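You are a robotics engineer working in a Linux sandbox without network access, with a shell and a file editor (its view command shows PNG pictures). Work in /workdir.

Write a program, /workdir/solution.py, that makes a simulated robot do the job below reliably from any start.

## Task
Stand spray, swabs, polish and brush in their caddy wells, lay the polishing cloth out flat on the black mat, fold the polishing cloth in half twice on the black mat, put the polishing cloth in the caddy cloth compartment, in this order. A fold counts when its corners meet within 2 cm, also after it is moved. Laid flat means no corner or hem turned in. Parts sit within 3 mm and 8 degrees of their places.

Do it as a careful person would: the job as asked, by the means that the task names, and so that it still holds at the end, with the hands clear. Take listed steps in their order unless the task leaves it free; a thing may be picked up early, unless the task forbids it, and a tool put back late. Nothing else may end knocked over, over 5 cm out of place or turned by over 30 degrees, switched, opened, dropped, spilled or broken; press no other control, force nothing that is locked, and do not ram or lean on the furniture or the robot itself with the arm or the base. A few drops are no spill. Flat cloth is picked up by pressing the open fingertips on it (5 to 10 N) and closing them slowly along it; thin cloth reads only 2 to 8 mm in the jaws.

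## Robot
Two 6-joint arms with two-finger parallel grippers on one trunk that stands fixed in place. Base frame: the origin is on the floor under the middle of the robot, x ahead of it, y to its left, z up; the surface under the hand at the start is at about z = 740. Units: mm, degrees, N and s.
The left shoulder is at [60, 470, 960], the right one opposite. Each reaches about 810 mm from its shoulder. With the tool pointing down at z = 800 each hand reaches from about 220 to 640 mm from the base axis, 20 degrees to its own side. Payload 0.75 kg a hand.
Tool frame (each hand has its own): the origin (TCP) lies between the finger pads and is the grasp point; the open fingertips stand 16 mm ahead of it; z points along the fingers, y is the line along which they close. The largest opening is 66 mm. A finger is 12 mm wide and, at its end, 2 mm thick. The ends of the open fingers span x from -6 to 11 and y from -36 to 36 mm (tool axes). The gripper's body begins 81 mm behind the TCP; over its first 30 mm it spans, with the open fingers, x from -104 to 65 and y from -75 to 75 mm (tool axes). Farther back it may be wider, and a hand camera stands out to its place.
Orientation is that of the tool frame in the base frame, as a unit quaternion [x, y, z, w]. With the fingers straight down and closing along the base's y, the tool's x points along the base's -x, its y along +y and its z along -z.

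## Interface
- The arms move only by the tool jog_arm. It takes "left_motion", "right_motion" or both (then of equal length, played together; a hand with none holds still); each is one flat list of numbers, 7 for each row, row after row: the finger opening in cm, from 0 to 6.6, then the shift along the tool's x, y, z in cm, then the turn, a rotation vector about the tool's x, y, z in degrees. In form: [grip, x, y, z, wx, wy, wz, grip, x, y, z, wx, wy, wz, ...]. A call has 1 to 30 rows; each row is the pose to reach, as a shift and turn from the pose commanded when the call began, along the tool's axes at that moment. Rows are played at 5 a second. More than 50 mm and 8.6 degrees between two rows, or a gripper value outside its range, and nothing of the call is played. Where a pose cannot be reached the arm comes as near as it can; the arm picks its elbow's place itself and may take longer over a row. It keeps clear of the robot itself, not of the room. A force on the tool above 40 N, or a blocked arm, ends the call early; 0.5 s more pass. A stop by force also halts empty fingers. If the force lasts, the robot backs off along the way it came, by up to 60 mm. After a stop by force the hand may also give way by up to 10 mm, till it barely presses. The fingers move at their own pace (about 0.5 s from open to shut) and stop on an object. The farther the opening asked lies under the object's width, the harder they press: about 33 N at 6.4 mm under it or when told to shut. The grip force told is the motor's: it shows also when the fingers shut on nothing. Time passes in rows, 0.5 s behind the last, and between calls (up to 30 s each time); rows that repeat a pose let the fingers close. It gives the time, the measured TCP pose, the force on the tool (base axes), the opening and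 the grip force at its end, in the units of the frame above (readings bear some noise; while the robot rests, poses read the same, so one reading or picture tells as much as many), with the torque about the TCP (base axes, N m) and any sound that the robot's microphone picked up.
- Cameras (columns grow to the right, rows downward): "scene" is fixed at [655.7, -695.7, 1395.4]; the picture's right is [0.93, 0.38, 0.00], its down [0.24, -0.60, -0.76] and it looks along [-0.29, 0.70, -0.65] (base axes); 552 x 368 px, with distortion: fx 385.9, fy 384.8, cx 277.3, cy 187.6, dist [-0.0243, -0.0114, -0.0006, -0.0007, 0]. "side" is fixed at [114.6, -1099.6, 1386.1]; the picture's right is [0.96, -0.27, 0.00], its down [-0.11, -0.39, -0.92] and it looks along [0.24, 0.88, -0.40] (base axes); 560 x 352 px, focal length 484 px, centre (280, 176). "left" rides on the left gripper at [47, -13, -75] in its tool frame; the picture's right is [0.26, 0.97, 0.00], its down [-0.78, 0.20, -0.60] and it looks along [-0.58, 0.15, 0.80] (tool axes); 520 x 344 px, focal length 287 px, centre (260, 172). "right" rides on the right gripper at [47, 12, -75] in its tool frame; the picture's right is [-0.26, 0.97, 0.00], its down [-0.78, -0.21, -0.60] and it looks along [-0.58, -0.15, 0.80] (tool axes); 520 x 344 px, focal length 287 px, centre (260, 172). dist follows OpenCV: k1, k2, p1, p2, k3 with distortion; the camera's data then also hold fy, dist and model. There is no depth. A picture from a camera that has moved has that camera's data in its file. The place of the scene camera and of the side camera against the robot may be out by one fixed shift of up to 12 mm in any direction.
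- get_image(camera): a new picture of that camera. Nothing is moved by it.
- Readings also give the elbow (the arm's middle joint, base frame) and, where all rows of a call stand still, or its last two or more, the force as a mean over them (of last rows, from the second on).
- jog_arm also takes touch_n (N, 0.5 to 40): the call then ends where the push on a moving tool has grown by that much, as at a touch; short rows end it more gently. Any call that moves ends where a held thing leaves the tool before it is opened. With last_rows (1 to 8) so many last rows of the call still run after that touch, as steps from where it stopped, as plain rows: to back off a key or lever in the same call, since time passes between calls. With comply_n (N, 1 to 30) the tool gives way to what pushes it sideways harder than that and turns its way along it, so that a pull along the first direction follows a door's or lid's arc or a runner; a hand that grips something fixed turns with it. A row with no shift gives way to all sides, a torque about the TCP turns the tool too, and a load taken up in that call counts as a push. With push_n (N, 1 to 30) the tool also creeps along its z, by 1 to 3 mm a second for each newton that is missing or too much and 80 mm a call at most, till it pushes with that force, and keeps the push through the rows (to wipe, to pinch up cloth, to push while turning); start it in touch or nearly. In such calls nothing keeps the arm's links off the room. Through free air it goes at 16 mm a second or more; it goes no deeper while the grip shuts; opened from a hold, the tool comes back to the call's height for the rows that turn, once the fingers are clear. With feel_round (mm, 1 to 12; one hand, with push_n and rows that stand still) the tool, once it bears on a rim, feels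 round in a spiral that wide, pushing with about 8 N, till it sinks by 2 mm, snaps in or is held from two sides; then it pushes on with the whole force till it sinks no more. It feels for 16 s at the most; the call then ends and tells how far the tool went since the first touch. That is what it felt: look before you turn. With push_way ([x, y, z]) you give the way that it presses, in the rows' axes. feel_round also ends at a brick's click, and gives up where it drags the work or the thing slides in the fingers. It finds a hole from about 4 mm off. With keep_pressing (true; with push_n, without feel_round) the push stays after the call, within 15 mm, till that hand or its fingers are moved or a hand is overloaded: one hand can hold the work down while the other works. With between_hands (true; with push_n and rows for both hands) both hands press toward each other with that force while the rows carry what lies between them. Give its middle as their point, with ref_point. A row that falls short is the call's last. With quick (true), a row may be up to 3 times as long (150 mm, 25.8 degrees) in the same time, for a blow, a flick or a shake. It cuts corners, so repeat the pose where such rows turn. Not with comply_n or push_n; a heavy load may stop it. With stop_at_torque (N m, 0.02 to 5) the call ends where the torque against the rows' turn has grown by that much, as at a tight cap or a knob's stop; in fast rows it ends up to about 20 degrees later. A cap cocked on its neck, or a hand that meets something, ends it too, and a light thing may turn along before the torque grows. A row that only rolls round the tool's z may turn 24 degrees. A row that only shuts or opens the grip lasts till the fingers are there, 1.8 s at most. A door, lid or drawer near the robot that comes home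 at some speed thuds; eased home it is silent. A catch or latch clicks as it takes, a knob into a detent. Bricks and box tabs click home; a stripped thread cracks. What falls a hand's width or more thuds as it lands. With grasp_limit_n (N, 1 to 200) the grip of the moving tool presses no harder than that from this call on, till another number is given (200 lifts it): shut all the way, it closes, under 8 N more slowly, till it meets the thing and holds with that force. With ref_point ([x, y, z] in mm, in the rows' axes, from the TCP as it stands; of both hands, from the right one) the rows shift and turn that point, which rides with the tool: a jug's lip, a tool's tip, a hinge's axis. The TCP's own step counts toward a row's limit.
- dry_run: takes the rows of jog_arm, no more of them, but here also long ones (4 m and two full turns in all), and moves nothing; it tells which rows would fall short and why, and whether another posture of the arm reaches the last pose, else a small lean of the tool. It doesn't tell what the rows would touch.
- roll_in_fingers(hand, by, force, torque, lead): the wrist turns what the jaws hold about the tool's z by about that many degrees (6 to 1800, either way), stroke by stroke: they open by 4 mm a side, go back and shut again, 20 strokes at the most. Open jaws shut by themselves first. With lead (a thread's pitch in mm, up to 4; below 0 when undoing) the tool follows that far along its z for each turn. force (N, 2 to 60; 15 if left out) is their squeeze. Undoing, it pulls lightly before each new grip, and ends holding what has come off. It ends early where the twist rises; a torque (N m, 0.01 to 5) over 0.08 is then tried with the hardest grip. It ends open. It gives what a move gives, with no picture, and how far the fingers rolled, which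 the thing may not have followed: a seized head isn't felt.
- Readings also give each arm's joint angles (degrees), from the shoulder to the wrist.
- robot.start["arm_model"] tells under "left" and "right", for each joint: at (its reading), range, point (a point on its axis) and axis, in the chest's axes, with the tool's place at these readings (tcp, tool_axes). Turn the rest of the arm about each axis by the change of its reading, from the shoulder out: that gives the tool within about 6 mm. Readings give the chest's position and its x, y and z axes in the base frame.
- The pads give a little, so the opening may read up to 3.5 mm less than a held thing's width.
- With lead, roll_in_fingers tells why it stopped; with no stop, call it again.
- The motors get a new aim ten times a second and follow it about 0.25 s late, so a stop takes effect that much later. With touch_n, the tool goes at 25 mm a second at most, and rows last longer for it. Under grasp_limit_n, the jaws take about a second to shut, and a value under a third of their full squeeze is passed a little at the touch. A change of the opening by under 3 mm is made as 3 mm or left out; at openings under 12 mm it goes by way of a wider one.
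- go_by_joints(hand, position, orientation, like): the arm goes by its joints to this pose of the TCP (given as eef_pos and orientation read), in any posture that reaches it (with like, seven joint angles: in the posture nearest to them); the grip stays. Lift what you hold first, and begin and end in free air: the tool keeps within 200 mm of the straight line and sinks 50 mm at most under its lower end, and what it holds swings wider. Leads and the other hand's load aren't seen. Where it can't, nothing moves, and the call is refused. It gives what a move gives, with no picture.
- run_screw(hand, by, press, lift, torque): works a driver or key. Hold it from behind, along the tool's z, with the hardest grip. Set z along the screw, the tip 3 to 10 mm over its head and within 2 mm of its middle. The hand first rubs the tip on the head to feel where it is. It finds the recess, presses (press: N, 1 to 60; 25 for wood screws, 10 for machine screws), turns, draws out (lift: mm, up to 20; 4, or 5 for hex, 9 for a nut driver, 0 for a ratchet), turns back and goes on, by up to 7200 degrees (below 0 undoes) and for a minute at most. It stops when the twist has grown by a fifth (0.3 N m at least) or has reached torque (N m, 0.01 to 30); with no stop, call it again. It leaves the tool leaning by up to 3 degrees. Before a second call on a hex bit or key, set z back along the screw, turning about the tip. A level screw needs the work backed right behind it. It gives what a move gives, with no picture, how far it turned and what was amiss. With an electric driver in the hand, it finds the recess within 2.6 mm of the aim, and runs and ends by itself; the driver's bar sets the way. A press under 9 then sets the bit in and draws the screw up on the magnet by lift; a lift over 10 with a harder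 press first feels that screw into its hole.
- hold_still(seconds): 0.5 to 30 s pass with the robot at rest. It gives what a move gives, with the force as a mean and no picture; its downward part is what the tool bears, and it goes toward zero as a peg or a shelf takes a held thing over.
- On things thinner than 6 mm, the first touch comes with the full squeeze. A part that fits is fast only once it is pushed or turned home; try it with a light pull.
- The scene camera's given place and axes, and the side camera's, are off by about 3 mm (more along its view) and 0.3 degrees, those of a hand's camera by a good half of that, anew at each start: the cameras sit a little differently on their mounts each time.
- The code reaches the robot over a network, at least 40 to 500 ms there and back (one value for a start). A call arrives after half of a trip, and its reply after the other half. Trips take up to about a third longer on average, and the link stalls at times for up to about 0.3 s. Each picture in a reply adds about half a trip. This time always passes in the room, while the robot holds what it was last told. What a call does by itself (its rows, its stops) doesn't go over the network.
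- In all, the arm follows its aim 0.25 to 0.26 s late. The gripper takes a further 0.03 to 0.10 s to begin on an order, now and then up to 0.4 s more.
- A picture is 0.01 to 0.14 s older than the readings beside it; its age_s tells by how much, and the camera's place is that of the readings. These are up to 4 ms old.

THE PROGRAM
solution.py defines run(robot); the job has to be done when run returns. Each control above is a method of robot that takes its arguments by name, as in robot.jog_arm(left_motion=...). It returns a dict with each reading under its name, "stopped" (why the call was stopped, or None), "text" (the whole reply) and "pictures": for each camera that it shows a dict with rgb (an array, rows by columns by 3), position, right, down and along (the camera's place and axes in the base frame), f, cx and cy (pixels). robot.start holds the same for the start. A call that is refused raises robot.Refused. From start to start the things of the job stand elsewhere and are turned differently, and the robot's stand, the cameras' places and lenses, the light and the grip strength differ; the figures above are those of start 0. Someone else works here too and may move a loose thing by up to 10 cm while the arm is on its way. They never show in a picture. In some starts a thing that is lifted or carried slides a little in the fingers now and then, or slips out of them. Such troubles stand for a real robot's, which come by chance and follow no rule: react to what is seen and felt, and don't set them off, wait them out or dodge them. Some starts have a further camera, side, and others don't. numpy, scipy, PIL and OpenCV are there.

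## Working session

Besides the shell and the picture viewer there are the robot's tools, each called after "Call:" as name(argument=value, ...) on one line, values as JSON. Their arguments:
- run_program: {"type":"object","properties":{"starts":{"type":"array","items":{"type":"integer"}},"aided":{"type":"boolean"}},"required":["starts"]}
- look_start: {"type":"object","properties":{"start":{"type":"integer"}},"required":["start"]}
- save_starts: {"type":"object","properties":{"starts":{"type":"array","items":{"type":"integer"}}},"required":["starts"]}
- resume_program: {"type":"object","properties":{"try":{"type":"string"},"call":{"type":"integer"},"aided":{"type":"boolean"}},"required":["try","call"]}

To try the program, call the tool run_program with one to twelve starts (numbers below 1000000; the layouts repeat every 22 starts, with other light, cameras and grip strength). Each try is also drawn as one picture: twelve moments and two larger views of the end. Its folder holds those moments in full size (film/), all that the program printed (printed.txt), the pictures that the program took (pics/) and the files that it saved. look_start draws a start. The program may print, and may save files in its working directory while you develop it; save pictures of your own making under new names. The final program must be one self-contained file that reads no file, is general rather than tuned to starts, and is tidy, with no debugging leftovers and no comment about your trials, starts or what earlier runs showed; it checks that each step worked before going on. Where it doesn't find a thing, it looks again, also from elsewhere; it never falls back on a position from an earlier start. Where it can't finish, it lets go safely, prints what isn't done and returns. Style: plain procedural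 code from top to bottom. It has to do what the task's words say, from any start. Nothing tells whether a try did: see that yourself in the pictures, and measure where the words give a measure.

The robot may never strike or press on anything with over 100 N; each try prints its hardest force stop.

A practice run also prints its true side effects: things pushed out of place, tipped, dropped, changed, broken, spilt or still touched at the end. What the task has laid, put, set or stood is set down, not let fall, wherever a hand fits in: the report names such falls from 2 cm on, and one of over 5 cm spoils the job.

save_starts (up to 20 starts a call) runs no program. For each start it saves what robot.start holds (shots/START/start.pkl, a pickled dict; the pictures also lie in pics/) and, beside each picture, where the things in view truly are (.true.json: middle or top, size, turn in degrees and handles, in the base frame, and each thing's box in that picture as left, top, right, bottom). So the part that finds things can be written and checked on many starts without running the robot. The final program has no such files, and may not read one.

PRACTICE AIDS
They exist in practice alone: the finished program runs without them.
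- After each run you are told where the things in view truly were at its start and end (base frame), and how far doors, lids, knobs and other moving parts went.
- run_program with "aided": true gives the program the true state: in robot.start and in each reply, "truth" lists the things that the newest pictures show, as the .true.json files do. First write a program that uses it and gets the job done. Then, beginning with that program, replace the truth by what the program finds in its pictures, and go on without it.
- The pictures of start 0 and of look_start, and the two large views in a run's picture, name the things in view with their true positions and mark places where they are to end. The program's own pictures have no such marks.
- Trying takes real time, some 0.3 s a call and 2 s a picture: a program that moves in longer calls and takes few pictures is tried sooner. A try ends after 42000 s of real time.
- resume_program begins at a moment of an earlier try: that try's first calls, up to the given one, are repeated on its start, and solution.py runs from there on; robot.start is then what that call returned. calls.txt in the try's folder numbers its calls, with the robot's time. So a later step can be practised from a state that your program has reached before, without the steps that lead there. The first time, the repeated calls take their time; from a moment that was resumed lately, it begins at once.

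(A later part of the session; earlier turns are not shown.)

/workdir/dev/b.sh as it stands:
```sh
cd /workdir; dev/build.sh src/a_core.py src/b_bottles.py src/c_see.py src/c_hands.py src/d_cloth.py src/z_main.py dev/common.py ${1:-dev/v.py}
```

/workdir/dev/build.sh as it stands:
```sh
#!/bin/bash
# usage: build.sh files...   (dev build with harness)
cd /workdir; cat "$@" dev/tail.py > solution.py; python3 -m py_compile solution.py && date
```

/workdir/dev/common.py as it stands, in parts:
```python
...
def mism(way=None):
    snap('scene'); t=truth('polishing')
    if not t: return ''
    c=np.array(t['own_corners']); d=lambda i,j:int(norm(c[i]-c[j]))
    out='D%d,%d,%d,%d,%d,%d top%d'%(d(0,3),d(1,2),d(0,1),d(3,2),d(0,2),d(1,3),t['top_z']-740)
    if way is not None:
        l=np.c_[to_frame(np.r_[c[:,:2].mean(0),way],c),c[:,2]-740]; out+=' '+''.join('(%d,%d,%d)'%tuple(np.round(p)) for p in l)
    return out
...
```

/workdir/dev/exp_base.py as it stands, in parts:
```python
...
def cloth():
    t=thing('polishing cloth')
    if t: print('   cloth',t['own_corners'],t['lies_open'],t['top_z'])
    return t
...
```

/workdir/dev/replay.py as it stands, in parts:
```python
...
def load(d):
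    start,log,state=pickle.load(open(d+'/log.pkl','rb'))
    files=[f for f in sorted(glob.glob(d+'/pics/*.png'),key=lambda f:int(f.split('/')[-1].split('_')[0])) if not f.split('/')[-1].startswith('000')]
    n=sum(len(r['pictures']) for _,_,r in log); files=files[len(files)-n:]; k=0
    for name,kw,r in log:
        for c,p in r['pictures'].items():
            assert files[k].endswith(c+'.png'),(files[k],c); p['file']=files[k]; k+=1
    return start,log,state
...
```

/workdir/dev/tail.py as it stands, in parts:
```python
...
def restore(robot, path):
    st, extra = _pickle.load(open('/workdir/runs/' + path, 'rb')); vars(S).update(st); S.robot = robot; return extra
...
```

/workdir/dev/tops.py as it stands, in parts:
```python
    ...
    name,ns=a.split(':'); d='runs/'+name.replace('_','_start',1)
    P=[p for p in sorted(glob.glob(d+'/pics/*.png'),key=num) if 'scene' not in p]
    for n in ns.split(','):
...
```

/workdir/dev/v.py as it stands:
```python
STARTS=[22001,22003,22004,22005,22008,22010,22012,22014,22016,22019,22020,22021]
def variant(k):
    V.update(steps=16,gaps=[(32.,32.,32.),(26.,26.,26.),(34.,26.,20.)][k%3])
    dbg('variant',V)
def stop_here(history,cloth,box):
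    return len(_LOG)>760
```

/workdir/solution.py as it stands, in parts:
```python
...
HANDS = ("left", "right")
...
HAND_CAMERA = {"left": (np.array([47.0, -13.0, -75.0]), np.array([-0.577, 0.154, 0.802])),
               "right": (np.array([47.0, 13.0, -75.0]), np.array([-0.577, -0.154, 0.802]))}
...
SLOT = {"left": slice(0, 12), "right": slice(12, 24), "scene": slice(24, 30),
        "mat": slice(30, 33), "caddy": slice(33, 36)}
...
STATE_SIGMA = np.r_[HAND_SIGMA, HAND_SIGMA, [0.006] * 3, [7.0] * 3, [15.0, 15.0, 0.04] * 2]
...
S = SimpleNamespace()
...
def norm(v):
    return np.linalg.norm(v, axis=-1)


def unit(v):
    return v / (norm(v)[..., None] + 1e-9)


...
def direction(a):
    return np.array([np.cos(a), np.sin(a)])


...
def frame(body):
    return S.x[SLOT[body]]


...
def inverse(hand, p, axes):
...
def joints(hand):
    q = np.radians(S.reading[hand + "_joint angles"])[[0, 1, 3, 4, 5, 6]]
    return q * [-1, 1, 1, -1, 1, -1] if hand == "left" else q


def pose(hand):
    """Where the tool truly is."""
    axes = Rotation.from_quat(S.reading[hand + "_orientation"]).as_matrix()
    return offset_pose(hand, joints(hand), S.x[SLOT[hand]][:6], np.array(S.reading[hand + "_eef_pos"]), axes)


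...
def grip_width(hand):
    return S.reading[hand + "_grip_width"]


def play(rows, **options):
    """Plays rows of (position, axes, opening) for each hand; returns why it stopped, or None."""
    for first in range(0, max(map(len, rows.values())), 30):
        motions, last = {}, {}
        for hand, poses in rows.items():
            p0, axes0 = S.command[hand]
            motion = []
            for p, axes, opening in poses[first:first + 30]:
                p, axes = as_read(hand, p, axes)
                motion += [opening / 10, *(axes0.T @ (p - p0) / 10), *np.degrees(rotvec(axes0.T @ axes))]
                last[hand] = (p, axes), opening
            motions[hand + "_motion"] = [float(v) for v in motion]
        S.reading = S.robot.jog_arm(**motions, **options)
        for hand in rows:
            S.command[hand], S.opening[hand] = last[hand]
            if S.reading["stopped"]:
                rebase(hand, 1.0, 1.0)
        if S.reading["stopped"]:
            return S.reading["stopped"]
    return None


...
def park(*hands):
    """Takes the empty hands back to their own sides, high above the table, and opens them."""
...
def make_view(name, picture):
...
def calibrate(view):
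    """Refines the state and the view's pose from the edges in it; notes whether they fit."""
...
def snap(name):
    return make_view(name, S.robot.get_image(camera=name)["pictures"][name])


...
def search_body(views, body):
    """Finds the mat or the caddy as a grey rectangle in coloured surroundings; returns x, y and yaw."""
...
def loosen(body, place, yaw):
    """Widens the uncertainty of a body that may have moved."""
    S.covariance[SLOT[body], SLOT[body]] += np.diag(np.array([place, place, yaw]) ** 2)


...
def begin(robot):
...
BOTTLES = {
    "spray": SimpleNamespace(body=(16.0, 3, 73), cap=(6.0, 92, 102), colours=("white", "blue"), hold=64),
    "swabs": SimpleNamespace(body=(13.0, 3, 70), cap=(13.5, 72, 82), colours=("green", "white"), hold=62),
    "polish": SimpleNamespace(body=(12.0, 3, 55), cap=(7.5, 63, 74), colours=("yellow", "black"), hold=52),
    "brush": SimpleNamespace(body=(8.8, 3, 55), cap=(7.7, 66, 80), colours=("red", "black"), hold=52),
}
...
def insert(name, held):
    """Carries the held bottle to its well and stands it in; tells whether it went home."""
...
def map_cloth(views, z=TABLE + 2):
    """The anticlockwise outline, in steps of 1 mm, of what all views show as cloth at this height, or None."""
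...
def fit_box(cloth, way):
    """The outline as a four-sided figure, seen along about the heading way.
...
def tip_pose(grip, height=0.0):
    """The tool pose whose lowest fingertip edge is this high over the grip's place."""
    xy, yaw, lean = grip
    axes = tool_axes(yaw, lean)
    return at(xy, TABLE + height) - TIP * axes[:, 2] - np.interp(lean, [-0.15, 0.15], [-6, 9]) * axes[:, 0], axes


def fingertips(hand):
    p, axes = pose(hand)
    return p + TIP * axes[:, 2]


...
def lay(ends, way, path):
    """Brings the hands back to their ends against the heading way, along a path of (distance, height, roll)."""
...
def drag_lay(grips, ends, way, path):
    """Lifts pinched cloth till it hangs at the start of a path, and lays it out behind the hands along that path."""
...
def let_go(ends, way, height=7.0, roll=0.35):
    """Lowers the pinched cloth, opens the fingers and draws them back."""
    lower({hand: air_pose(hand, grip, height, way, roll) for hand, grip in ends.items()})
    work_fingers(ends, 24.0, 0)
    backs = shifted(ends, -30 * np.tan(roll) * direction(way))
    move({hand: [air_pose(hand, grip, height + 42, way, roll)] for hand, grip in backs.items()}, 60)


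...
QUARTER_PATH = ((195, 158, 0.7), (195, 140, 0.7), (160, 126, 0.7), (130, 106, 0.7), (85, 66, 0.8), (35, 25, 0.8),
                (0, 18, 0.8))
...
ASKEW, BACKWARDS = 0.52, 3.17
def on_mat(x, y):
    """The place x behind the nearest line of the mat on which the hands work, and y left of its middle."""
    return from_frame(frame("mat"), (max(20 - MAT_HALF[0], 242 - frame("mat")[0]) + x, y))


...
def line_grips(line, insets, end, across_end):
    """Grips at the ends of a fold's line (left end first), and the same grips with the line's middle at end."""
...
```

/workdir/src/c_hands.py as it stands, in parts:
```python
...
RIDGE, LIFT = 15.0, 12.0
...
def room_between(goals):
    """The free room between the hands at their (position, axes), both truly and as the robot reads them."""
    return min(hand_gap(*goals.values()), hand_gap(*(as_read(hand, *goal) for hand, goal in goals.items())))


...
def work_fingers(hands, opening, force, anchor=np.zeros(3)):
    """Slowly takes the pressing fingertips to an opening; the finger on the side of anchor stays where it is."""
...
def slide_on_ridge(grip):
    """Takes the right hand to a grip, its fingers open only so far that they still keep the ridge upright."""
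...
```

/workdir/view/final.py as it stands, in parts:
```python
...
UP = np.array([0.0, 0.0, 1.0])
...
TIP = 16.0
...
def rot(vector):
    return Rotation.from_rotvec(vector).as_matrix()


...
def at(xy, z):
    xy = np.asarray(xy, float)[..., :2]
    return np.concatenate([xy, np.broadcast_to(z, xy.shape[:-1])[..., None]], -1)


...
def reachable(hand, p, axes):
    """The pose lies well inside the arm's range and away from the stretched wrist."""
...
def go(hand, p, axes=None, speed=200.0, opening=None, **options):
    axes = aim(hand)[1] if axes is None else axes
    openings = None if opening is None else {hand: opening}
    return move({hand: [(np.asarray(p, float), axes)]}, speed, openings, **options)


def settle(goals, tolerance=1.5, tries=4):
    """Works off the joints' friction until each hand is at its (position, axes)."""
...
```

```bash
cd /workdir && python3 - <<'E'
import glob,re
for d in sorted(glob.glob('runs/05[012]_*'))+sorted(glob.glob('runs/049_*')):
    T=open(d+'/dbg.txt').read().split('\n'); o=d[5:].replace('start','')+'(%d) '%(int(d.split('start')[-1])%22); 
    for l in T:
        w=l[l.find(']')+2:].strip()
        if w.startswith('TRY tip'): o+='|'
        if w.startswith('step'): o+=w.split()[1][:3]+' '
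        if w.startswith('TRY span'): a,b=map(float,w.split()[2:4]); o+='span%+.0f '%(a-b)
        if w.startswith('hang [') and 'span' in o: o+=w[5:w.index(']')+1].replace(' ','')+' '
        if w.startswith('SEE') and w.split()[1] in('fold2','square','stow'):
            D=re.search(r'D([\d,]+)',w); c=re.findall(r'\((-?\d+),(-?\d+),(-?\d+)\)',w)
            o+=w.split()[1][:3]+':d%s/D%d/z%d '%(re.search(r' d([\d,]+)',w)[1].split(',')[2],max(map(int,D[1].split(','))),max(int(k[2]) for k in c)-min(int(k[2]) for k in c)) if D and c else '?'
    print(o)
E
grep -h -B1 "SEE stow" runs/05[12]_*/dbg.txt | grep in_comp | cut -d']' -f2- ; grep -h route runs/052_*/dbg.txt | cut -d']' -f2-
```

```text
050_902(0) |4.0 3.8 3.0 4.5 4.0 span+3 [3.0,4.0] fol:d9/D17/z4 sto:d13/D15/z5 
050_903(1) |3.9 3.9 3.2 4.4 3.9 span+2 [3.2,3.9] fol:d9/D17/z7 sto:d9/D23/z11 
050_904(2) |4.4 4.2 3.2 4.8 4.2 span+3 [2.7,4.0] fol:d5/D14/z10 sto:d5/D21/z10 
050_905(3) 
050_906(4) |4.8 4.0 3.3 4.8 4.4 span+2 [2.9,4.2] fol:d7/D14/z11 sto:d10/D18/z11 
050_907(5) 
050_908(6) |4.9 4.2 3.8 4.9 4.2 span-0 [4.2,4.2] fol:d6/D12/z9 sto:d6/D23/z11 
050_909(7) |4.9 4.1 3.2 4.9 4.6 span+1 [3.8,4.1] fol:d6/D10/z8 sto:d4/D19/z11 
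050_910(8) |3.6 4.3 3.6 4.3 4.0 span-1 [2.6,4.0] fol:d7/D17/z8 sto:d7/D15/z8 
050_911(9) |3.3 3.3 3.8 4.6 4.0 span+1 [3.1,4.0] fol:d5/D23/z14 sto:d5/D16/z13 
050_912(10) 
050_913(11) |4.4 4.0 3.9 4.8 4.1 span-2 [2.8,3.9] fol:d4/D21/z8 sto:d9/D17/z8 
051_22011(11) |4.2 3.4 3.6 4.4 4.2 span-3 [3.4,4.0] fol:d6/D19/z5 sto:d10/D12/z8 
051_924(0) |4.4 3.1 3.8 4.2 3.8 span-2 [3.1,3.8] fol:d8/D12/z7 sto:d7/D11/z8 
051_926(2) |4.3 4.0 3.2 4.5 4.2 span+2 [2.8,4.0] fol:d7/D13/z9 sto:d7/D12/z8 
051_935(11) |3.2 3.6 3.6 4.6 4.1 span+0 [2.6,4.1] fol:d4/D13/z8 sto:d5/D11/z9 
051_946(0) |4.5 3.3 3.0 4.5 4.2 span-1 [2.7,4.2] fol:d5/D17/z10 sto:d6/D13/z10 
051_948(2) |3.8 2.9 4.1 6.1 4.3 span-2 [2.3,4.1] fol:d12/D25/z10 sto:d10/D20/z7 
051_957(11) |4.4 4.2 3.8 4.8 4.2 span-1 [3.8,4.0] fol:d4/D15/z6 sto:d5/D12/z6 
051_968(0) |3.3 4.0 4.2 4.8 4.1 span-0 [2.6,4.0] fol:d7/D15/z6 sto:d7/D11/z7 
051_970(2) |4.2 3.2 3.1 6.5 6.6 6.2 5.9 3.1 span-22 [2.9,3.1] fol:d12/D22/z9 sto:d11/D16/z6 
051_979(11) |3.3 3.7 3.1 7.0 7.7 7.5 3.5 span-10 [2.6,3.5] fol:d4/D13/z10 sto:d8/D15/z11 
051_990(0) |4.3 3.6 3.6 4.3 4.0 span-0 [3.2,4.0] fol:d6/D10/z8 sto:d6/D10/z8 
051_992(2) |4.0 3.7 3.5 4.4 4.0 span+0 [2.4,4.0] fol:d6/D11/z8 sto:d4/D14/z10 
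052_22001(1) |3.1 3.5 2.7 4.3 4.7 span+3 [2.7,4.7] fol:d9/D16/z7 squ:d2/D14/z12 sto:d6/D12/z9 squ:d4/D12/z9 
052_22003(3) |3.1 3.4 3.4 5.0 4.3 span+2 [2.8,4.3] fol:d9/D20/z4 squ:d7/D17/z8 squ:d9/D18/z5 squ:d7/D18/z8 sto:d8/D18/z5 squ:d7/D16/z8 squ:d8/D15/z10 
052_22004(4) |3.8 3.1 3.5 5.2 4.2 span-6 [2.8,3.8] fol:d7/D15/z9 squ:d3/D11/z7 sto:d6/D9/z5 squ:d5/D7/z5 
052_22005(5) |3.5 3.2 3.7 4.6 4.1 span+0 [2.8,4.1] fol:d9/D12/z10 squ:d3/D13/z13 sto:d5/D15/z11 
052_22008(8) |3.4 3.1 3.6 4.6 3.8 span+1 [2.4,3.8] fol:d5/D11/z5 squ:d2/D10/z10 sto:d4/D8/z6 squ:d2/D10/z10 
052_22010(10) |4.2 4.0 3.2 4.8 4.2 span+4 [3.0,4.0] fol:d6/D13/z7 squ:d2/D7/z6 sto:d6/D12/z5 
052_22012(12) |4.3 3.9 3.5 4.7 3.9 span-4 [3.1,3.9] fol:d8/D15/z14 squ:d6/D17/z16 sto:d5/D17/z15 squ:d4/D14/z14 
052_22014(14) |3.5 3.2 3.9 4.8 4.1 span+0 [2.8,4.1] fol:d5/D19/z13 squ:d3/D12/z8 sto:d4/D12/z10 squ:d3/D12/z9 
052_22016(16) |3.4 3.1 7.0 6.4 3.9 span+0 [3.6,3.9] fol:d15/D27/z2 squ:d9/D21/z2 squ:d9/D17/z3 squ:d8/D17/z3 sto:d12/D19/z2 squ:d10/D16/z2 squ:d7/D12/z3 squ:d8/D14/z4 
052_22019(19) |3.8 3.2 3.8 4.8 3.6 span-6 [2.6,3.4] fol:d4/D11/z9 squ:d2/D14/z12 sto:d6/D11/z9 squ:d4/D11/z9 
052_22020(20) |3.9 3.3 3.6 6.3 6.6 5.4 3.3 span-18 [2.7,3.3] fol:d8/D13/z5 squ:d3/D10/z4 sto:d7/D11/z5 squ:d6/D7/z6 squ:d4/D10/z9 
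052_22021(21) |4.6 4.2 3.8 4.6 4.3 span-0 [3.5,4.2] fol:d5/D10/z7 squ:d3/D13/z12 sto:d3/D10/z8 squ:d4/D7/z6 
049_880(0) |3.2 3.2 3.5 4.6 3.8 span+4 [2.9,3.8] fol:d4/D13/z7 sto:d13/D18/z9 
049_881(1) |4.7 3.1 3.4 4.0 3.4 span+4 [2.8,3.4] fol:d5/D9/z7 sto:d4/D11/z8 
049_884(4) |3.3 3.4 3.6 4.2 4.5 span+2 [2.5,4.5] fol:d7/D15/z8 sto:d7/D14/z8 
049_885(5) 
049_887(7) |4.6 4.2 3.3 4.6 4.2 span-1 [2.6,4.0] fol:d6/D13/z7 sto:d10/D15/z8 
049_888(8) |3.4 3.1 3.4 4.6 4.2 span-1 [2.9,4.2] fol:d4/D12/z7 sto:d8/D12/z8 
049_890(10) |3.8 3.6 3.2 4.3 3.6 span-2 [3.2,3.5] fol:d8/D22/z8 sto:d19/D27/z7 
049_892(12) |4.3 3.1 3.1 4.7 4.3 span+1 [3.1,4.0] fol:d7/D16/z15 sto:d7/D17/z14 
049_893(13) |4.3 3.6 3.2 7.9 7.9 7.6 7.2 3.2 span-22 [2.9,2.9] fol:d14/D22/z6 sto:d14/D24/z7 
049_895(15) 
049_897(17) |4.5 4.0 3.2 5.0 4.5 span+0 [2.8,4.2] fol:d4/D14/z14 sto:d5/D12/z11 
049_898(18) |4.0 3.2 3.6 4.8 3.6 span-6 [2.4,3.6] fol:d12/D22/z7 sto:d12/D22/z7 
 in_compartment [10.9 17.2] [-71.9 -56.6] [88.5 97.8]
 in_compartment [ 1.3 20.5] [-77.7 -61.1] [82.3 97.7]
 in_compartment [11.1 11.9] [-70.3 -73.5] [97.1 93.5]
 in_compartment [18.2  6.8] [-70.6 -84.4] [105.1  93.1]
 in_compartment [ 8.4 14.7] [-69.2 -67.6] [90.4 92.9]
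 in_compartment [13.9  6.9] [-71.8 -80. ] [102.4  92. ]
 in_compartment [10.9 14.7] [-69.5 -69.2] [95.2 94. ]
 in_compartment [10.4 14.7] [-69.6 -69. ] [92.2 93.7]
 in_compartment [12.4 15.2] [-64.7 -64.8] [91.8 96.4]
 in_compartment [13.7  6.9] [-68.5 -72.2] [94.8 87.3]
 in_compartment [12.6 10.7] [-70.5 -70.5] [94.9 93. ]
 in_compartment [14.8 14.6] [-66.9 -68.7] [98.2 94.1]
 route [ -68.  -257.8  -70.   -40.    53.    31. ] [18.5 40.6  5.5]
 route [ -60.4 -306.2  -70.   -40.    53.    31. ] [12.6 43.   6.6]
 route [ -60.6 -320.5  -70.   -40.    53.    31. ] [-0.2 41.8  6. ]
 route [ -23.4 -297.7  -60.   -60.    53.    31. ] [12.9 47.5 13. ]
 route [ -71.8 -343.5  -80.   -40.    53.    31. ] [17.7 44.2  4.5]
 route [ -45.6 -232.9  -50.   -40.    53.    31. ] [17.1 39.7 10.3]
 route [ -76.5 -212.9  -60.   -40.    53.    31. ] [19.5 34.3  5.3]
 route [ -67.6 -224.6  -60.   -40.    53.    31. ] [13.4 35.5  5.8]
 route [ -65.1 -283.1  -70.   -40.    53.    31. ] [19.9 42.3  6.3]
 route [ -67.2 -246.3  -60.   -40.    53.    31. ] [19.3 38.3  7. ]
 route [ -67.  -234.9  -60.   -40.    53.    31. ] [14.9 36.7  6.4]
 route [ -73.4 -245.2  -70.   -40.    53.    31. ] [15.  38.1  4.5]
```

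```bash
cd /workdir && grep -E "\] (hang|lay) \[" runs/0{3,4,5}*/dbg.txt | python3 -c "
import sys,re
n=0
for l in sys.stdin:
    v=[float(x) for x in re.findall(r'[\d.]+',re.search(r'(hang|lay) \[([^\]]*)\]',l)[2].replace('np.float64',''))]; n+=1
    if min(v)<1.2: print(l[:150].strip())
print(n)"; grep -c "held thing left" runs/05[012]*/dbg.txt | tr '\n' ' '; sed -n '/def drag_lay/,/def let_go/p' src/c_hands.py; cat src/z_main.py; sed -n '/def fold_and_stow/,$p' src/d_cloth.py; sed -n 470,490p runs/054_start1013/calls.txt; grep -n "get_image" runs/054_start1024/calls.txt | tail -22 | tr '\n' ' '
```

```text
runs/031_start29/dbg.txt:[316 t426] hang [1.1, 1.8] D5,12,294,296,298,292 top178 (4,148,44)(2,-146,24)(-9,-149,25)(3,147,39)
runs/031_start29/dbg.txt:[320 t432] lay [1.1, 1.8] D3,7,296,296,295,298 top29 (1,148,1)(4,-149,3)(-3,-148,1)(-2,149,1)
runs/031_start40/dbg.txt:[150 t235] hang [2.3, 1.1] D241,236,278,274,370,359 top290 (-8,141,26)(16,-136,32)(-5,-140,268)(-4,134,267)
runs/032_start37/dbg.txt:[307 t403] hang [0.4, 2.6] D34,28,293,295,293,297 top173 (13,-146,15)(-17,147,13)(-2,147,38)(6,-148,49)
runs/032_start37/dbg.txt:[311 t409] lay [0.4, 2.6] D25,18,297,297,293,302 top33 (18,-146,4)(3,151,1)(-14,146,4)(-7,-151,3)
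runs/032_start40/dbg.txt:[197 t300] lay [2.7, 1.1] D266,253,286,286,387,385 top34 (134,143,2)(126,-143,1)(-127,-143,9)(-132,143,15)
runs/033_start30/dbg.txt:[273 t435] hang [1.6, 1.1] D3,18,293,297,294,295 top175 (4,146,31)(5,-147,31)(-11,-148,22)(3,149,33)
runs/033_start30/dbg.txt:[277 t442] lay [1.6, 1.1] D8,7,296,298,295,299 top29 (4,147,1)(4,-149,2)(-4,-148,1)(-4,150,1)
runs/034_start121/dbg.txt:[378 t668] lay [0]  D38,9,31,27,22,23 top30 (-22,-2,1)(8,8,5)(-1,8,2)(15,-14,1)
runs/034_start143/dbg.txt:[378 t598] lay [0]  D131,156,2,91,156,131 top30 (-5,68,1)(-6,68,3)(50,-78,5)(-40,-59,1)
runs/034_start165/dbg.txt:[377 t578] lay [0]  D30,8,9,30,2,37 top26 (-5,3,1)(-10,9,7)(-4,5,2)(19,-16,3)
runs/034_start187/dbg.txt:[418 t572] lay [0]  D4,23,32,19,18,35 top30 (1,-12,1)(-13,18,1)(7,6,1)(5,-13,3)
runs/034_start209/dbg.txt:[377 t555] lay [0]  D22,7,15,35,19,31 top41 (0,-8,1)(-9,4,6)(-12,8,1)(22,-3,1)
runs/034_start253/dbg.txt:[374 t536] hang [0.0, 3.6] D18,9,42,35,40,33 top178 (-23,-1,40)(19,2,37)(15,11,36)(-11,-11,31)
runs/034_start253/dbg.txt:[409 t585] hang [0.0, 3.6] D15,10,39,32,33,35 top172 (-20,1,30)(19,2,32)(13,9,28)(-12,-12,24)
runs/034_start253/dbg.txt:[418 t594] lay [0]  D9,10,7,15,9,14 top35 (-2,-1,1)(-4,2,8)(0,7,1)(5,-8,1)
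runs/034_start275/dbg.txt:[377 t581] lay [0]  D13,8,14,5,18,7 top30 (-8,4,2)(-1,0,14)(5,-4,10)(4,1,8)
runs/034_start297/dbg.txt:[385 t540] lay [0]  D129,151,17,94,160,131 top32 (-30,63,1)(-13,65,1)(69,-63,-5)(-25,-66,1)
runs/034_start55/dbg.txt:[418 t646] lay [0]  D5,8,8,7,11,6 top32 (-5,2,2)(0,0,9)(5,-4,4)(0,1,3)
runs/034_start77/dbg.txt:[416 t616] lay [0]  D23,5,8,17,5,17 top31 (-8,4,2)(-2,2,8)(-3,1,3)(12,-8,3)
runs/034_start99/dbg.txt:[379 t524] lay [0]  D16,3,9,10,8,11 top24 (-6,5,1)(-1,1,8)(-2,-1,5)(8,-4,2)
runs/035_start36/dbg.txt:[731 t1093] hang [4.0, 1.0] D43,38,97,97,135,60 top315 (7,-67,203)(-9,28,185)(-16,66,190)(18,-26,192)
runs/035_start36/dbg.txt:[735 t1101] lay [4.0, 1.0] D44,52,88,103,137,50 top54 (-10,-65,1)(5,22,3)(-9,72,1)(14,-28,7)
runs/036_start66/dbg.txt:[639 t821] hang [2.2, 0.0] D61,49,111,64,106,64 top302 (30,59,124)(-13,-37,160)(-39,-22,121)(22,-1,118)
runs/036_start66/dbg.txt:[643 t830] lay [2.2, 0.0] D118,47,138,39,97,68 top48 (19,84,12)(-41,-40,1)(-5,-10,2)(27,-34,1)
runs/036_start72/dbg.txt:[589 t807] hang [0.0] D133,288,271,117,17,401 top399 (5,5,128)(16,8,399)(9,2,111)(-29,-15,1)
runs/036_start72/dbg.txt:[593 t817] lay [0.0] D81,149,136,60,33,209 top47 (20,13,1)(-110,56,5)(19,-20,1)(71,-49,1)
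runs/036_start76/dbg.txt:[713 t1008] lay [2.4, 0.0] D267,237,261,264,360,366 top42 (141,121,17)(-120,131,21)(-141,-105,10)(120,-146,25)
runs/036_start79/dbg.txt:[433 t522] hang [2.4, 1.1] D6,23,293,296,293,296 top176 (0,146,38)(13,-147,31)(-9,-148,24)(-4,149,34)
runs/036_start79/dbg.txt:[437 t528] lay [2.4, 1.1] D1,9,296,298,297,296 top30 (1,148,2)(4,-148,4)(-5,-149,1)(0,149,1)
runs/038_start88/dbg.txt:[145 t214] hang [1.7, 1.0] D243,232,278,271,367,358 top296 (-10,140,31)(14,-137,39)(-6,-138,271)(2,134,274)
runs/038_start88/dbg.txt:[149 t223] lay [1.7, 1.0] D264,255,287,285,391,381 top32 (134,146,1)(126,-142,2)(-129,-144,6)(-130,141,8)
runs/040_start132/dbg.txt:[147 t229] hang [2.5, 1.1] D243,239,281,280,382,357 top293 (-5,146,30)(8,-135,37)(-3,-146,276)(0,134,273)
runs/040_start132/dbg.txt:[151 t238] lay [2.2, 1.1] D265,261,288,294,399,386 top36 (132,149,1)(130,-140,1)(-130,-151,12)(-133,143,7)
runs/040_start145/dbg.txt:[967 t1253] lay [0.0, 2.2] D131,196,164,160,46,206 top136 (12,-35,1)(9,129,1)(49,-63,1)(-70,-31,104)
runs/040_start152/dbg.txt:[852 t1277] hang [1.0, 1.9] D265,247,293,278,380,386 top298 (-23,-143,20)(21,147,28)(4,137,275)(-2,-141,285)
runs/040_start152/dbg.txt:[856 t1285] lay [1.0, 1.9] D276,259,296,273,389,392 top39 (140,-146,1)(127,151,1)(-132,134,15)(-136,-139,25)
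runs/043_start349/dbg.txt:[493 t687] hang [0.8, 1.8] D222,243,285,281,375,357 top295 (-17,146,267)(-8,-140,272)(9,-144,29)(15,137,47)
runs/043_start349/dbg.txt:[497 t696] lay [0.5, 1.8] D261,262,288,285,401,373 top37 (-137,147,11)(-124,-141,13)(138,-145,1)(124,139,21)
2138
runs/050_start902/dbg.txt:1 runs/050_start903/dbg.txt:0 runs/050_start904/dbg.txt:0 runs/050_start905/dbg.txt:0 runs/050_start906/dbg.txt:1 runs/050_start907/dbg.txt:0 runs/050_start908/dbg.txt:0 runs/050_start909/dbg.txt:0 runs/050_start910/dbg.txt:1 runs/050_start911/dbg.txt:0 runs/050_start912/dbg.txt:2 runs/050_start913/dbg.txt:0 runs/051_start22011/dbg.txt:1 runs/051_start924/dbg.txt:0 runs/051_start926/dbg.txt:0 runs/051_start935/dbg.txt:1 runs/051_start946/dbg.txt:2 runs/051_start948/dbg.txt:2 runs/051_start957/dbg.txt:0 runs/051_start968/dbg.txt:1 runs/051_start970/dbg.txt:1 runs/051_start979/dbg.txt:1 runs/051_start990/dbg.txt:1 runs/051_start992/dbg.txt:1 runs/052_start22001/dbg.txt:1 runs/052_start22003/dbg.txt:2 runs/052_start22004/dbg.txt:1 runs/052_start22005/dbg.txt:2 runs/052_start22008/dbg.txt:1 runs/052_start22010/dbg.txt:2 runs/052_start22012/dbg.txt:2 runs/052_start22014/dbg.txt:3 runs/052_start22016/dbg.txt:7 runs/052_start22019/dbg.txt:2 runs/052_start22020/dbg.txt:4 runs/052_start22021/dbg.txt:4 def drag_lay(grips, ends, way, path):
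    """Lifts pinched cloth till it hangs at the start of a path, and lays it out behind the hands along that path."""
    reach, top, _ = path[0]
    above = shifted(ends, min(reach, 210) * direction(way))
    carry([(grips, top / 2, 0), (grips, top, 0)], way, 90)
    carry([(between(grips, above, share), top, 0) for share in (0.25, 0.5, 0.75, 1)], way, 90)
    lay(ends, way, path[:1])
    S.reading = S.robot.hold_still(seconds=1)
    dbg("hang", [grip_width(hand) for hand in grips], mism(way))
    lay(ends, way, path[1:])


def let_go(ends, way, height=7.0, roll=0.35):


# ---------------------------------------------------------------- the job

def set_down():
    """Lowers whatever a hand still holds till it bears on something, and lets go of it."""
    for hand in HANDS:
        if S.opening[hand] < 1 and grip_width(hand) > 0.7:
            creep(hand, at(pose(hand)[0], TABLE + TIP + 8), aim(hand)[1], 6, free_above=np.inf)
            set_grip(hand, min(grip_width(hand) + 22, OPEN))


def run(robot):
    begin(robot); variant(STARTS.index(START))
    try:
        park(*HANDS)
        find_mat()
        find_caddy()
        for name in BOTTLES:
            stand_bottle(name)
        fold_and_stow_cloth()
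    except (Unfinished, robot.Refused) as reason:
        set_down()
        undone = [name for name in BOTTLES if name not in S.filled] + ["polishing cloth"]
        print(f"Not done: {', '.join(undone)} ({reason})")
    park(*HANDS)
def fold_and_stow_cloth():
    """Looks at the cloth, takes the step that its shape calls for, and looks again."""
    folds, history, dice = 0, [], np.random.default_rng(0)
    S.held, S.ironed, S.hem_way = [], [], frame("mat")[2] - ASKEW
    for _ in range(V["steps"]):
        park(*HANDS)
        loosen("caddy", 3, 0.02)
        cloth = see_cloth()
        if not cloth:
            raise Unfinished("the cloth was not found")
        folds = min(folds, 0 if cloth.share > 0.7 else 1 if cloth.share > 0.38 else 2)
        stowed = folds == 2 and in_compartment(cloth)
        if stowed:
            cloth = map_cloth(cloth.views, CADDY_FLOOR + 2)
        box = fit_box(cloth, (frame("mat")[2], S.hem_way, BACKWARDS)[folds])
        misses = len(list(takewhile(lambda step: step == "miss", history[::-1])))
        last = history[-1 - misses] if len(history) > misses else None
        report(history, cloth, box); checkpoint(str(len(history)), history=history, folds=folds)
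        halved = folds and last in ("fold1", "straighten") and is_half(cloth, box)
        rucked = last == "slip" or box.sides[1::2].min() < 286 and history[-2:] != 2 * ["straighten"]
        folded = last in ("fold2", "square", "stow") and is_quarter(cloth, box)
        ragged = last != "square" or box.dents[2] > 6 and history[-3:] != 3 * ["square"]
        if stop_here(history, cloth, box): return
        if folded and ragged and misses < 2 and (step := square_up(cloth, box)):
            folds = 2
        elif stowed and folded:
            return
        elif stowed:
            raise Unfinished("the folds have opened in the compartment")
        elif folded and stow(cloth, box):
            step = "stow"
        elif last != "turn" and (step := flatten(cloth, box, history)):
            folds = 0
        elif last != "turn" and is_flat(cloth, box, 19) and (step := fold_first(cloth, box)):
            folds = 1
        elif halved and misses < 3 and (step := fold_second(cloth, box)):
            folds = 2 if step == "fold2" else 1
        elif folds == 1 and rucked and straighten(cloth, box):
            step = "straighten"
        elif folds and misses < 4 and (step := unfold(cloth, box, folds, misses)):
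            folds *= step in ("miss", "unfold")
        else:
            folds, step = 0, open_up(cloth, fit_box(cloth, frame("mat")[2]), last, dice)
        history.append(step)
    raise Unfinished("the cloth is not folded and stowed")
470 719.3 s jog_arm
471 720.4 s jog_arm
472 721.7 s jog_arm
473 724.4 s jog_arm
474 726.5 s jog_arm
475 727.7 s jog_arm
476 728.7 s jog_arm
477 736.0 s jog_arm
478 738.6 s jog_arm
479 742.5 s jog_arm
480 744.5 s jog_arm
481 746.4 s hold_still
482 747.6 s jog_arm
483 749.0 s jog_arm
484 750.5 s jog_arm
485 752.2 s jog_arm
486 754.0 s jog_arm
487 755.5 s jog_arm
488 756.5 s jog_arm
489 757.6 s jog_arm
490 760.2 s jog_arm
363:363 450.6 s get_image 365:365 452.2 s get_image 368:368 457.9 s get_image 369:369 458.0 s get_image 379:379 467.3 s get_image 434:434 560.4 s get_image 436:436 562.9 s get_image 438:438 564.2 s get_image 441:441 568.3 s get_image 443:443 569.6 s get_image 446:446 574.4 s get_image 464:464 608.6 s get_image 466:466 611.1 s get_image 468:468 612.4 s get_image 471:471 616.5 s get_image 473:473 617.9 s get_image 476:476 623.3 s get_image 496:496 658.0 s get_image 498:498 659.6 s get_image 500:500 661.0 s get_image 503:503 665.2 s get_image 505:505 666.5 s get_image 
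```

```bash
cd /workdir && cat > dev/recal.py <<'E'
"""recal.py run lastpic: rebuilds the calibration of a final-build run from its pictures -> runs/<run>/cp_re.pkl"""
import sys,glob,json,pickle,cv2,numpy as np
exec(open('dev/final_053.py').read())
d='runs/'+sys.argv[1].replace('_','_start',1); last=int(sys.argv[2]); num=lambda p:int(p.split('/')[-1].split('_')[0])
MOUNT={'left':np.array([[.26,.97,0],[-.78,.2,-.6],[-.58,.15,.8]]).T,'right':np.array([[-.26,.97,0],[-.78,-.21,-.6],[-.58,-.15,.8]]).T}
S.x,S.covariance=np.zeros(36),np.diag(STATE_SIGMA**2); S.balance={n:np.ones(3) for n in(*HANDS,'scene')}; S.lit=dict.fromkeys(HANDS,0)
S.calibrated,S.filled,S.bottles,S.caddy_known=set(),set(),{},False; S.reading={}
def view(p):
    name=p.split('_')[-1][:-4]; c=json.load(open(p[:-3]+'json')); c['rgb']=cv2.imread(p)[...,::-1].copy()
    if name in HANDS:
        A=Rotation.from_matrix(np.array([c['right'],c['down'],c['along']]).T@MOUNT[name].T).as_matrix(); q=inverse(name,np.array(c['position'])-A@HAND_CAMERA[name][0],A)
        q=q*[-1,1,1,-1,1,-1] if name=='left' else q; S.reading[name+'_joint angles']=np.degrees(np.insert(q,2,0)); S.reading[name+'_grip_width']=66
    return make_view(name,c)
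P=[p for p in sorted(glob.glob(d+'/pics/*.png'),key=num) if num(p)]
v=view(P[0]); S.x[SLOT['mat']]=search_body([v],'mat'); calibrate(v)
for p in P[1:7]: calibrate(view(p))
vs=[view(p) for p in P[7:10]]; S.x[SLOT['caddy']]=search_body(vs,'caddy'); S.covariance[SLOT['caddy']]=S.covariance[:,SLOT['caddy']]=0; loosen('caddy',8,.04); S.caddy_known=True
for p in P[7:16]: calibrate(view(p))
S.filled=set(BOTTLES); cloth=None
for i,p in enumerate(P):
    if i and 'scene' in p and num(p)<=last: loosen('caddy',3,.02); cloth=map_cloth([calibrate(view(q)) for q in P[i+1:i+5]]); print(num(p),[v.fits for v in cloth.views],round(cloth.share,2))
print(frame('mat'),frame('caddy')); cloth.views=[]; del S.reading
pickle.dump((vars(S),dict(cloth=cloth)),open('view/cp_'+sys.argv[1]+'.pkl','wb'))
E
python3 dev/recal.py 054_1013 449; python3 dev/recal.py 054_1024 478
cat > dev/r1.py <<'E'
STRETCH=True
def run(robot):
    begin(robot); cloth=restore(robot,'../view/cp_054_1013.pkl')['cloth']; S.opening=dict.fromkeys(HANDS,0.0); S.echo=False
    box=fit_box(cloth,frame('mat')[2]-ASKEW)
    near_right, far_right, far_left, near_left = box.corners
    spine, hem = (near_left + near_right) / 2, (far_left + far_right) / 2
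    end = on_mat(max(150, 400 - on_mat(0, 0)[0]), np.clip(-41 - frame("mat")[1], -56, 84))
    grips, ends = line_grips([spine, hem], (2.7, 20.0), end, BACKWARDS - np.pi / 2)
    dbg("half", [grip_width(hand) for hand in HANDS], snap("left") and snap("right") and "", mism())
    span = norm((fingertips("left") - fingertips("right"))[:2]) + 11
    dbg("TRY span", span, norm(ends["left"][0] - ends["right"][0]) + 8, [pose(h)[0]-tip_pose(grips[h])[0] for h in HANDS])
    if not STRETCH:
        grips["right"]=(grips["left"][0]+(span-8)*unit(hem-spine),*grips["right"][1:])
    xy, yaw = ends["left"][0] + span * direction(BACKWARDS + np.pi / 2), ends["right"][1]
    ends["right"] = xy, yaw, 0.0
    drag_lay(grips, ends, BACKWARDS, QUARTER_PATH[:4])
    ends["right"] = xy, yaw, -0.38
    lay(ends, BACKWARDS, QUARTER_PATH[4:])
    let_go(ends, BACKWARDS, 9.5, 0.8); park(*HANDS); dbg('end',mism(BACKWARDS))
    dbg([(r['left_grip_width'],r['right_grip_width']) for _,_,r in _LOG if 'left_grip_width' in r]); print('\n'.join(_OUT))
E
sh dev/b.sh dev/r1.py
```

```text
239 [np.True_, np.True_, np.True_, np.True_] 0.35
280 [np.True_, np.True_, np.True_, np.True_] 0.69
327 [np.True_, np.True_, np.True_, np.True_] 0.97
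357 [np.True_, np.True_, np.True_, np.True_] 0.99
399 [np.True_, np.True_, np.True_, np.True_] 1.0
449 [np.True_, np.True_, np.True_, np.True_] 0.51
[ 4.91923616e+02 -7.66061769e+01 -7.10182133e-02] [ 5.16612483e+02  2.68050495e+02 -7.02241013e-02]
231 [np.True_, np.True_, np.True_, np.True_] 0.32
270 [np.True_, np.True_, np.True_, np.True_] 0.44
317 [np.True_, np.True_, np.True_, np.True_] 0.96
345 [np.True_, np.True_, np.True_, np.True_] 0.99
396 [np.True_, np.True_, np.True_, np.True_] 0.51
478 [np.True_, np.True_, np.True_, np.True_] 0.26
[ 4.72989350e+02 -1.24466094e+02 -1.20196219e-01] [ 5.14638768e+02  2.18581785e+02 -1.20079343e-01]
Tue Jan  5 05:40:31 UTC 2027
```

Call:
resume_program(try="054_start1013", call=477, aided=true)

```text
start 1013: the program ran to its end; ended at 771 s after 21 calls; force stops 0; side effects: none; picture: runs/055_start1013/film.png
truly, at the start (base frame, mm): spray bottle middle [348.0, 228.0, 791.0], turned -139.0 degrees; swab tube middle [366.0, 93.0, 781.0], turned 29.0 degrees; polish bottle middle [323.0, 313.0, 777.0], turned 102.0 degrees; lens brush middle [309.0, 403.0, 780.0], turned -59.0 degrees; polishing cloth middle [595.0, -124.0, 753.0], its own corners [[610.0, -9.0, 741.0], [605.0, -108.0, 741.0], [636.0, -265.0, 741.0], [472.0, -119.0, 741.0]], 35% lying open; black mat top [494.0, -73.0, 740.0], turned -94.0 degrees; caddy cloth compartment top [515.0, 232.0, 744.0], turned -94.0 degrees; disc care caddy middle [517.0, 272.0, 753.0], turned -94.0 degrees
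truly, at the end (base frame, mm): spray bottle middle [598.0, 366.0, 795.0], turned -104.0 degrees; swab tube middle [549.0, 369.0, 785.0], turned 76.0 degrees; polish bottle middle [501.0, 373.0, 781.0], turned 128.0 degrees; lens brush middle [456.0, 376.0, 784.0], turned -46.0 degrees; polishing cloth middle [361.0, -21.0, 746.0], its own corners [[332.0, -136.0, 743.0], [321.0, -119.0, 742.0], [242.0, 22.0, 749.0], [316.0, -3.0, 741.0]], 34% lying open; black mat top [494.0, -73.0, 740.0], turned -94.0 degrees; caddy cloth compartment top [515.0, 232.0, 744.0], turned -94.0 degrees; disc care caddy middle [518.0, 271.0, 753.0], turned -94.0 degrees
[3 t736] half [2.8, 7.1]  D3,15,227,241,238,229 top47
[3 t736] TRY span 116.42 134.22 [array([-6. ,  5.1, 22.1]), array([-15. ,   9.7,  14.3])]
[8 t748] hang [2.8, 6.8] D131,133,21,67,154,115 top189 (8,65,57)(15,47,47)(18,-68,-21)(-41,-44,1)
[15 t758] lay [2.8, 6.5] D132,162,19,79,182,115 top35 (-25,78,2)(-15,61,2)(56,-85,10)(-16,-54,1)
[21 t770] end D133,161,20,78,181,116 top31 (-27,78,3)(-17,60,2)(58,-83,9)(-15,-56,1)
[21 t770] [(2.8, 7.1), (2.8, 6.8), (2.8, 6.8), (2.8, 6.8), (2.8, 6.8), (2.8, 6.8), (2.8, 6.8), (2.8, 6.5), (2.8, 6.5), (2.8, 6.5), (2.8, 6.5), (2.8, 6.5), (23.2, 23.6), (23.6, 24.2), (65.7, 66.0)]
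```

```bash
cd /workdir && ls runs/055_start1013/pics runs/055_start1013/film && python3 - <<'E'
import cv2,glob,numpy as np
P=sorted(glob.glob('runs/055_start1013/pics/*.png'))
P=[p for p in P if '/000_' not in p]
t=[]
for p in P:
    im=cv2.imread(p)
    if 'scene' in p: im=im[110:330,100:432]
    t.append(cv2.resize(im,(780,516),interpolation=cv2.INTER_CUBIC))
cv2.imwrite('view/a.png',np.vstack([np.hstack(t[i:i+2]) for i in (0,2,4)]))
E
```

```text
runs/055_start1013/film:
00_0s.png
01_38s.png
02_75s.png
03_112s.png
04_156s.png
05_218s.png
06_304s.png
07_421s.png
08_577s.png
09_676s.png
10_748s.png
11_771s.png

runs/055_start1013/pics:
531_left.json
531_left.png
532_right.json
532_right.png
533_scene.json
533_scene.png
538_scene.json
538_scene.png
545_scene.json
545_scene.png
551_scene.json
551_scene.png
```

View /workdir/view/a.png

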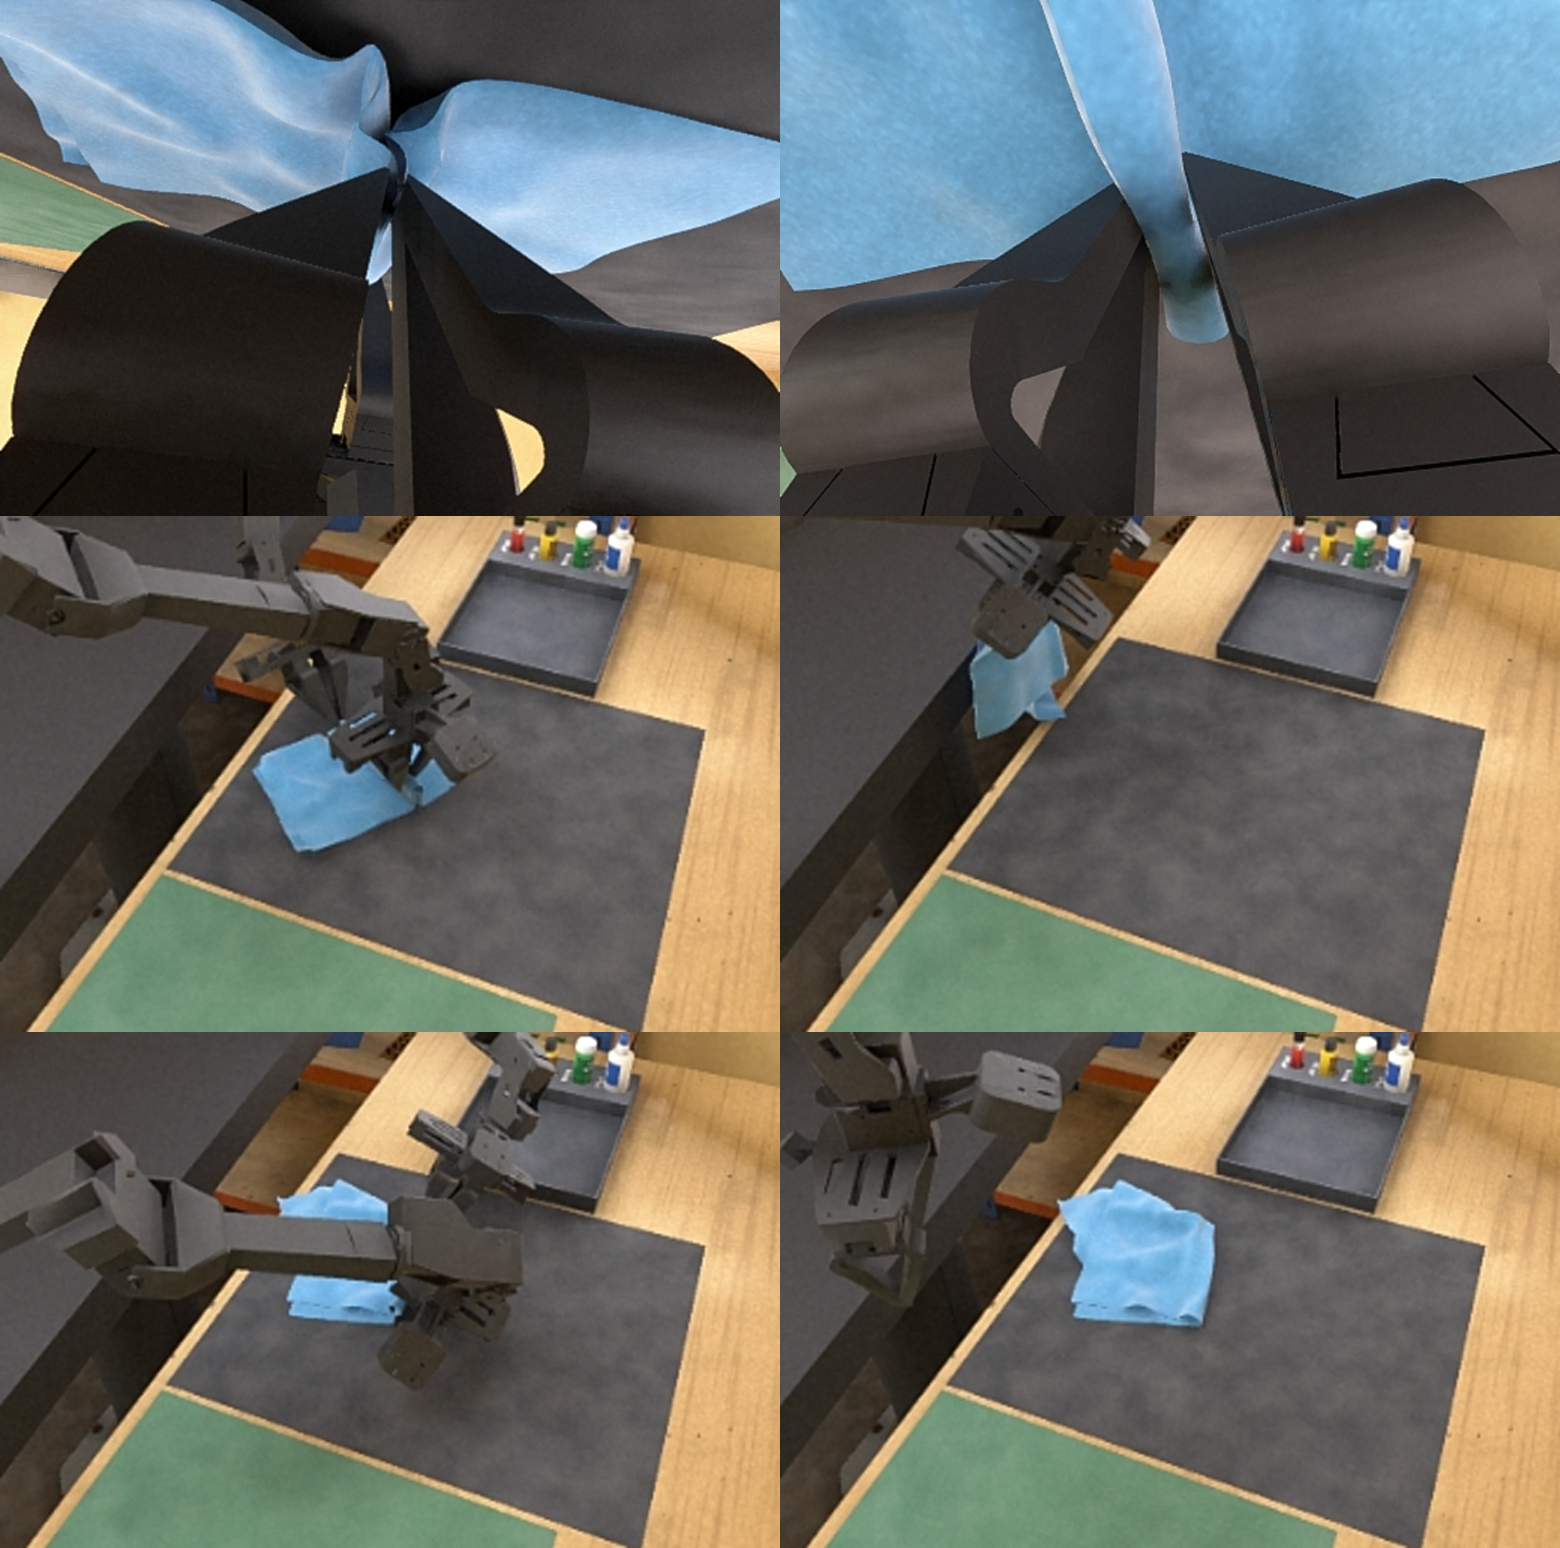

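```bash
cd /workdir && cat > dev/r1.py <<'E'
MODE=open('/workdir/dev/mode.txt').read().split()
def run(robot):
    begin(robot); cloth=restore(robot,'../view/cp_054_1013.pkl')['cloth']; S.opening=dict.fromkeys(HANDS,0.0); S.echo=False
    S.command={h:(np.array(S.reading[h+'_eef_pos']),Rotation.from_quat(S.reading[h+'_orientation']).as_matrix()) for h in HANDS}
    box=fit_box(cloth,frame('mat')[2]-ASKEW)
    near_right, far_right, far_left, near_left = box.corners
    spine, hem = (near_left + near_right) / 2, (far_left + far_right) / 2
    end = on_mat(max(150, 400 - on_mat(0, 0)[0]), np.clip(-41 - frame("mat")[1], -56, 84))
    grips, ends = line_grips([spine, hem], (2.7, 20.0), end, BACKWARDS - np.pi / 2)
    way=at(unit(hem-spine),0); _,yaw,lean=grips['right']; xy=grips['right'][0]+(pose('right')[0]-tip_pose(grips['right'])[0])[:2]
    for m in MODE:
        v=float(m[1:])
        if m[0]=='r':
            p,axes=tip_pose((xy,yaw,lean),RIDGE); tip=p+TIP*axes[:,2]; turned=rot(v*way)@axes
            work_fingers(['right'],20.0,0); g=(tip+2*UP-TIP*turned[:,2],turned); dbg('reach',reachable('right',*g),room_between({'left':pose('left'),'right':g}))
            go('right',*g,40); settle({'right':g},2.5,2); snap('right'); work_fingers(['right'],0.0,0); dbg(m,grip_width('right'),snap('right') and '',mism())
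            go('right',p,axes,40)
        if m[0]=='b':
            xy=xy-v*way[:2]; slide_on_ridge((xy,yaw,lean)); work_fingers(['right'],0.0,0)
        if m[0]=='p':
            work_fingers(['right'],v,0); work_fingers(['right'],0.0,0)
        dbg(m,grip_width('right'),snap('right') and '',mism())
    span = norm((fingertips("left") - fingertips("right"))[:2]) + 11
    dbg("TRY span", span, norm(ends["left"][0] - ends["right"][0]) + 8)
    if grip_width('right')<6:
        grips["right"]=(grips["left"][0]+(span-8)*unit(hem-spine),*grips["right"][1:])
        xy, yaw = ends["left"][0] + span * direction(BACKWARDS + np.pi / 2), ends["right"][1]
        ends["right"] = xy, yaw, 0.0
        drag_lay(grips, ends, BACKWARDS, QUARTER_PATH[:4])
        ends["right"] = xy, yaw, -0.38
        lay(ends, BACKWARDS, QUARTER_PATH[4:])
        let_go(ends, BACKWARDS, 9.5, 0.8); park(*HANDS); dbg('end',mism(BACKWARDS))
    print('\n'.join(_OUT))
E
cat > dev/mode.sh <<'E'
cd /workdir; f=$1; shift; sed -i "1s/.*/MODE='$*'.split()/" $f; sh dev/b.sh $f
E
sh dev/mode.sh dev/r1.py r0.6
```

```text
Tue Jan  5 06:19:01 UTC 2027
```

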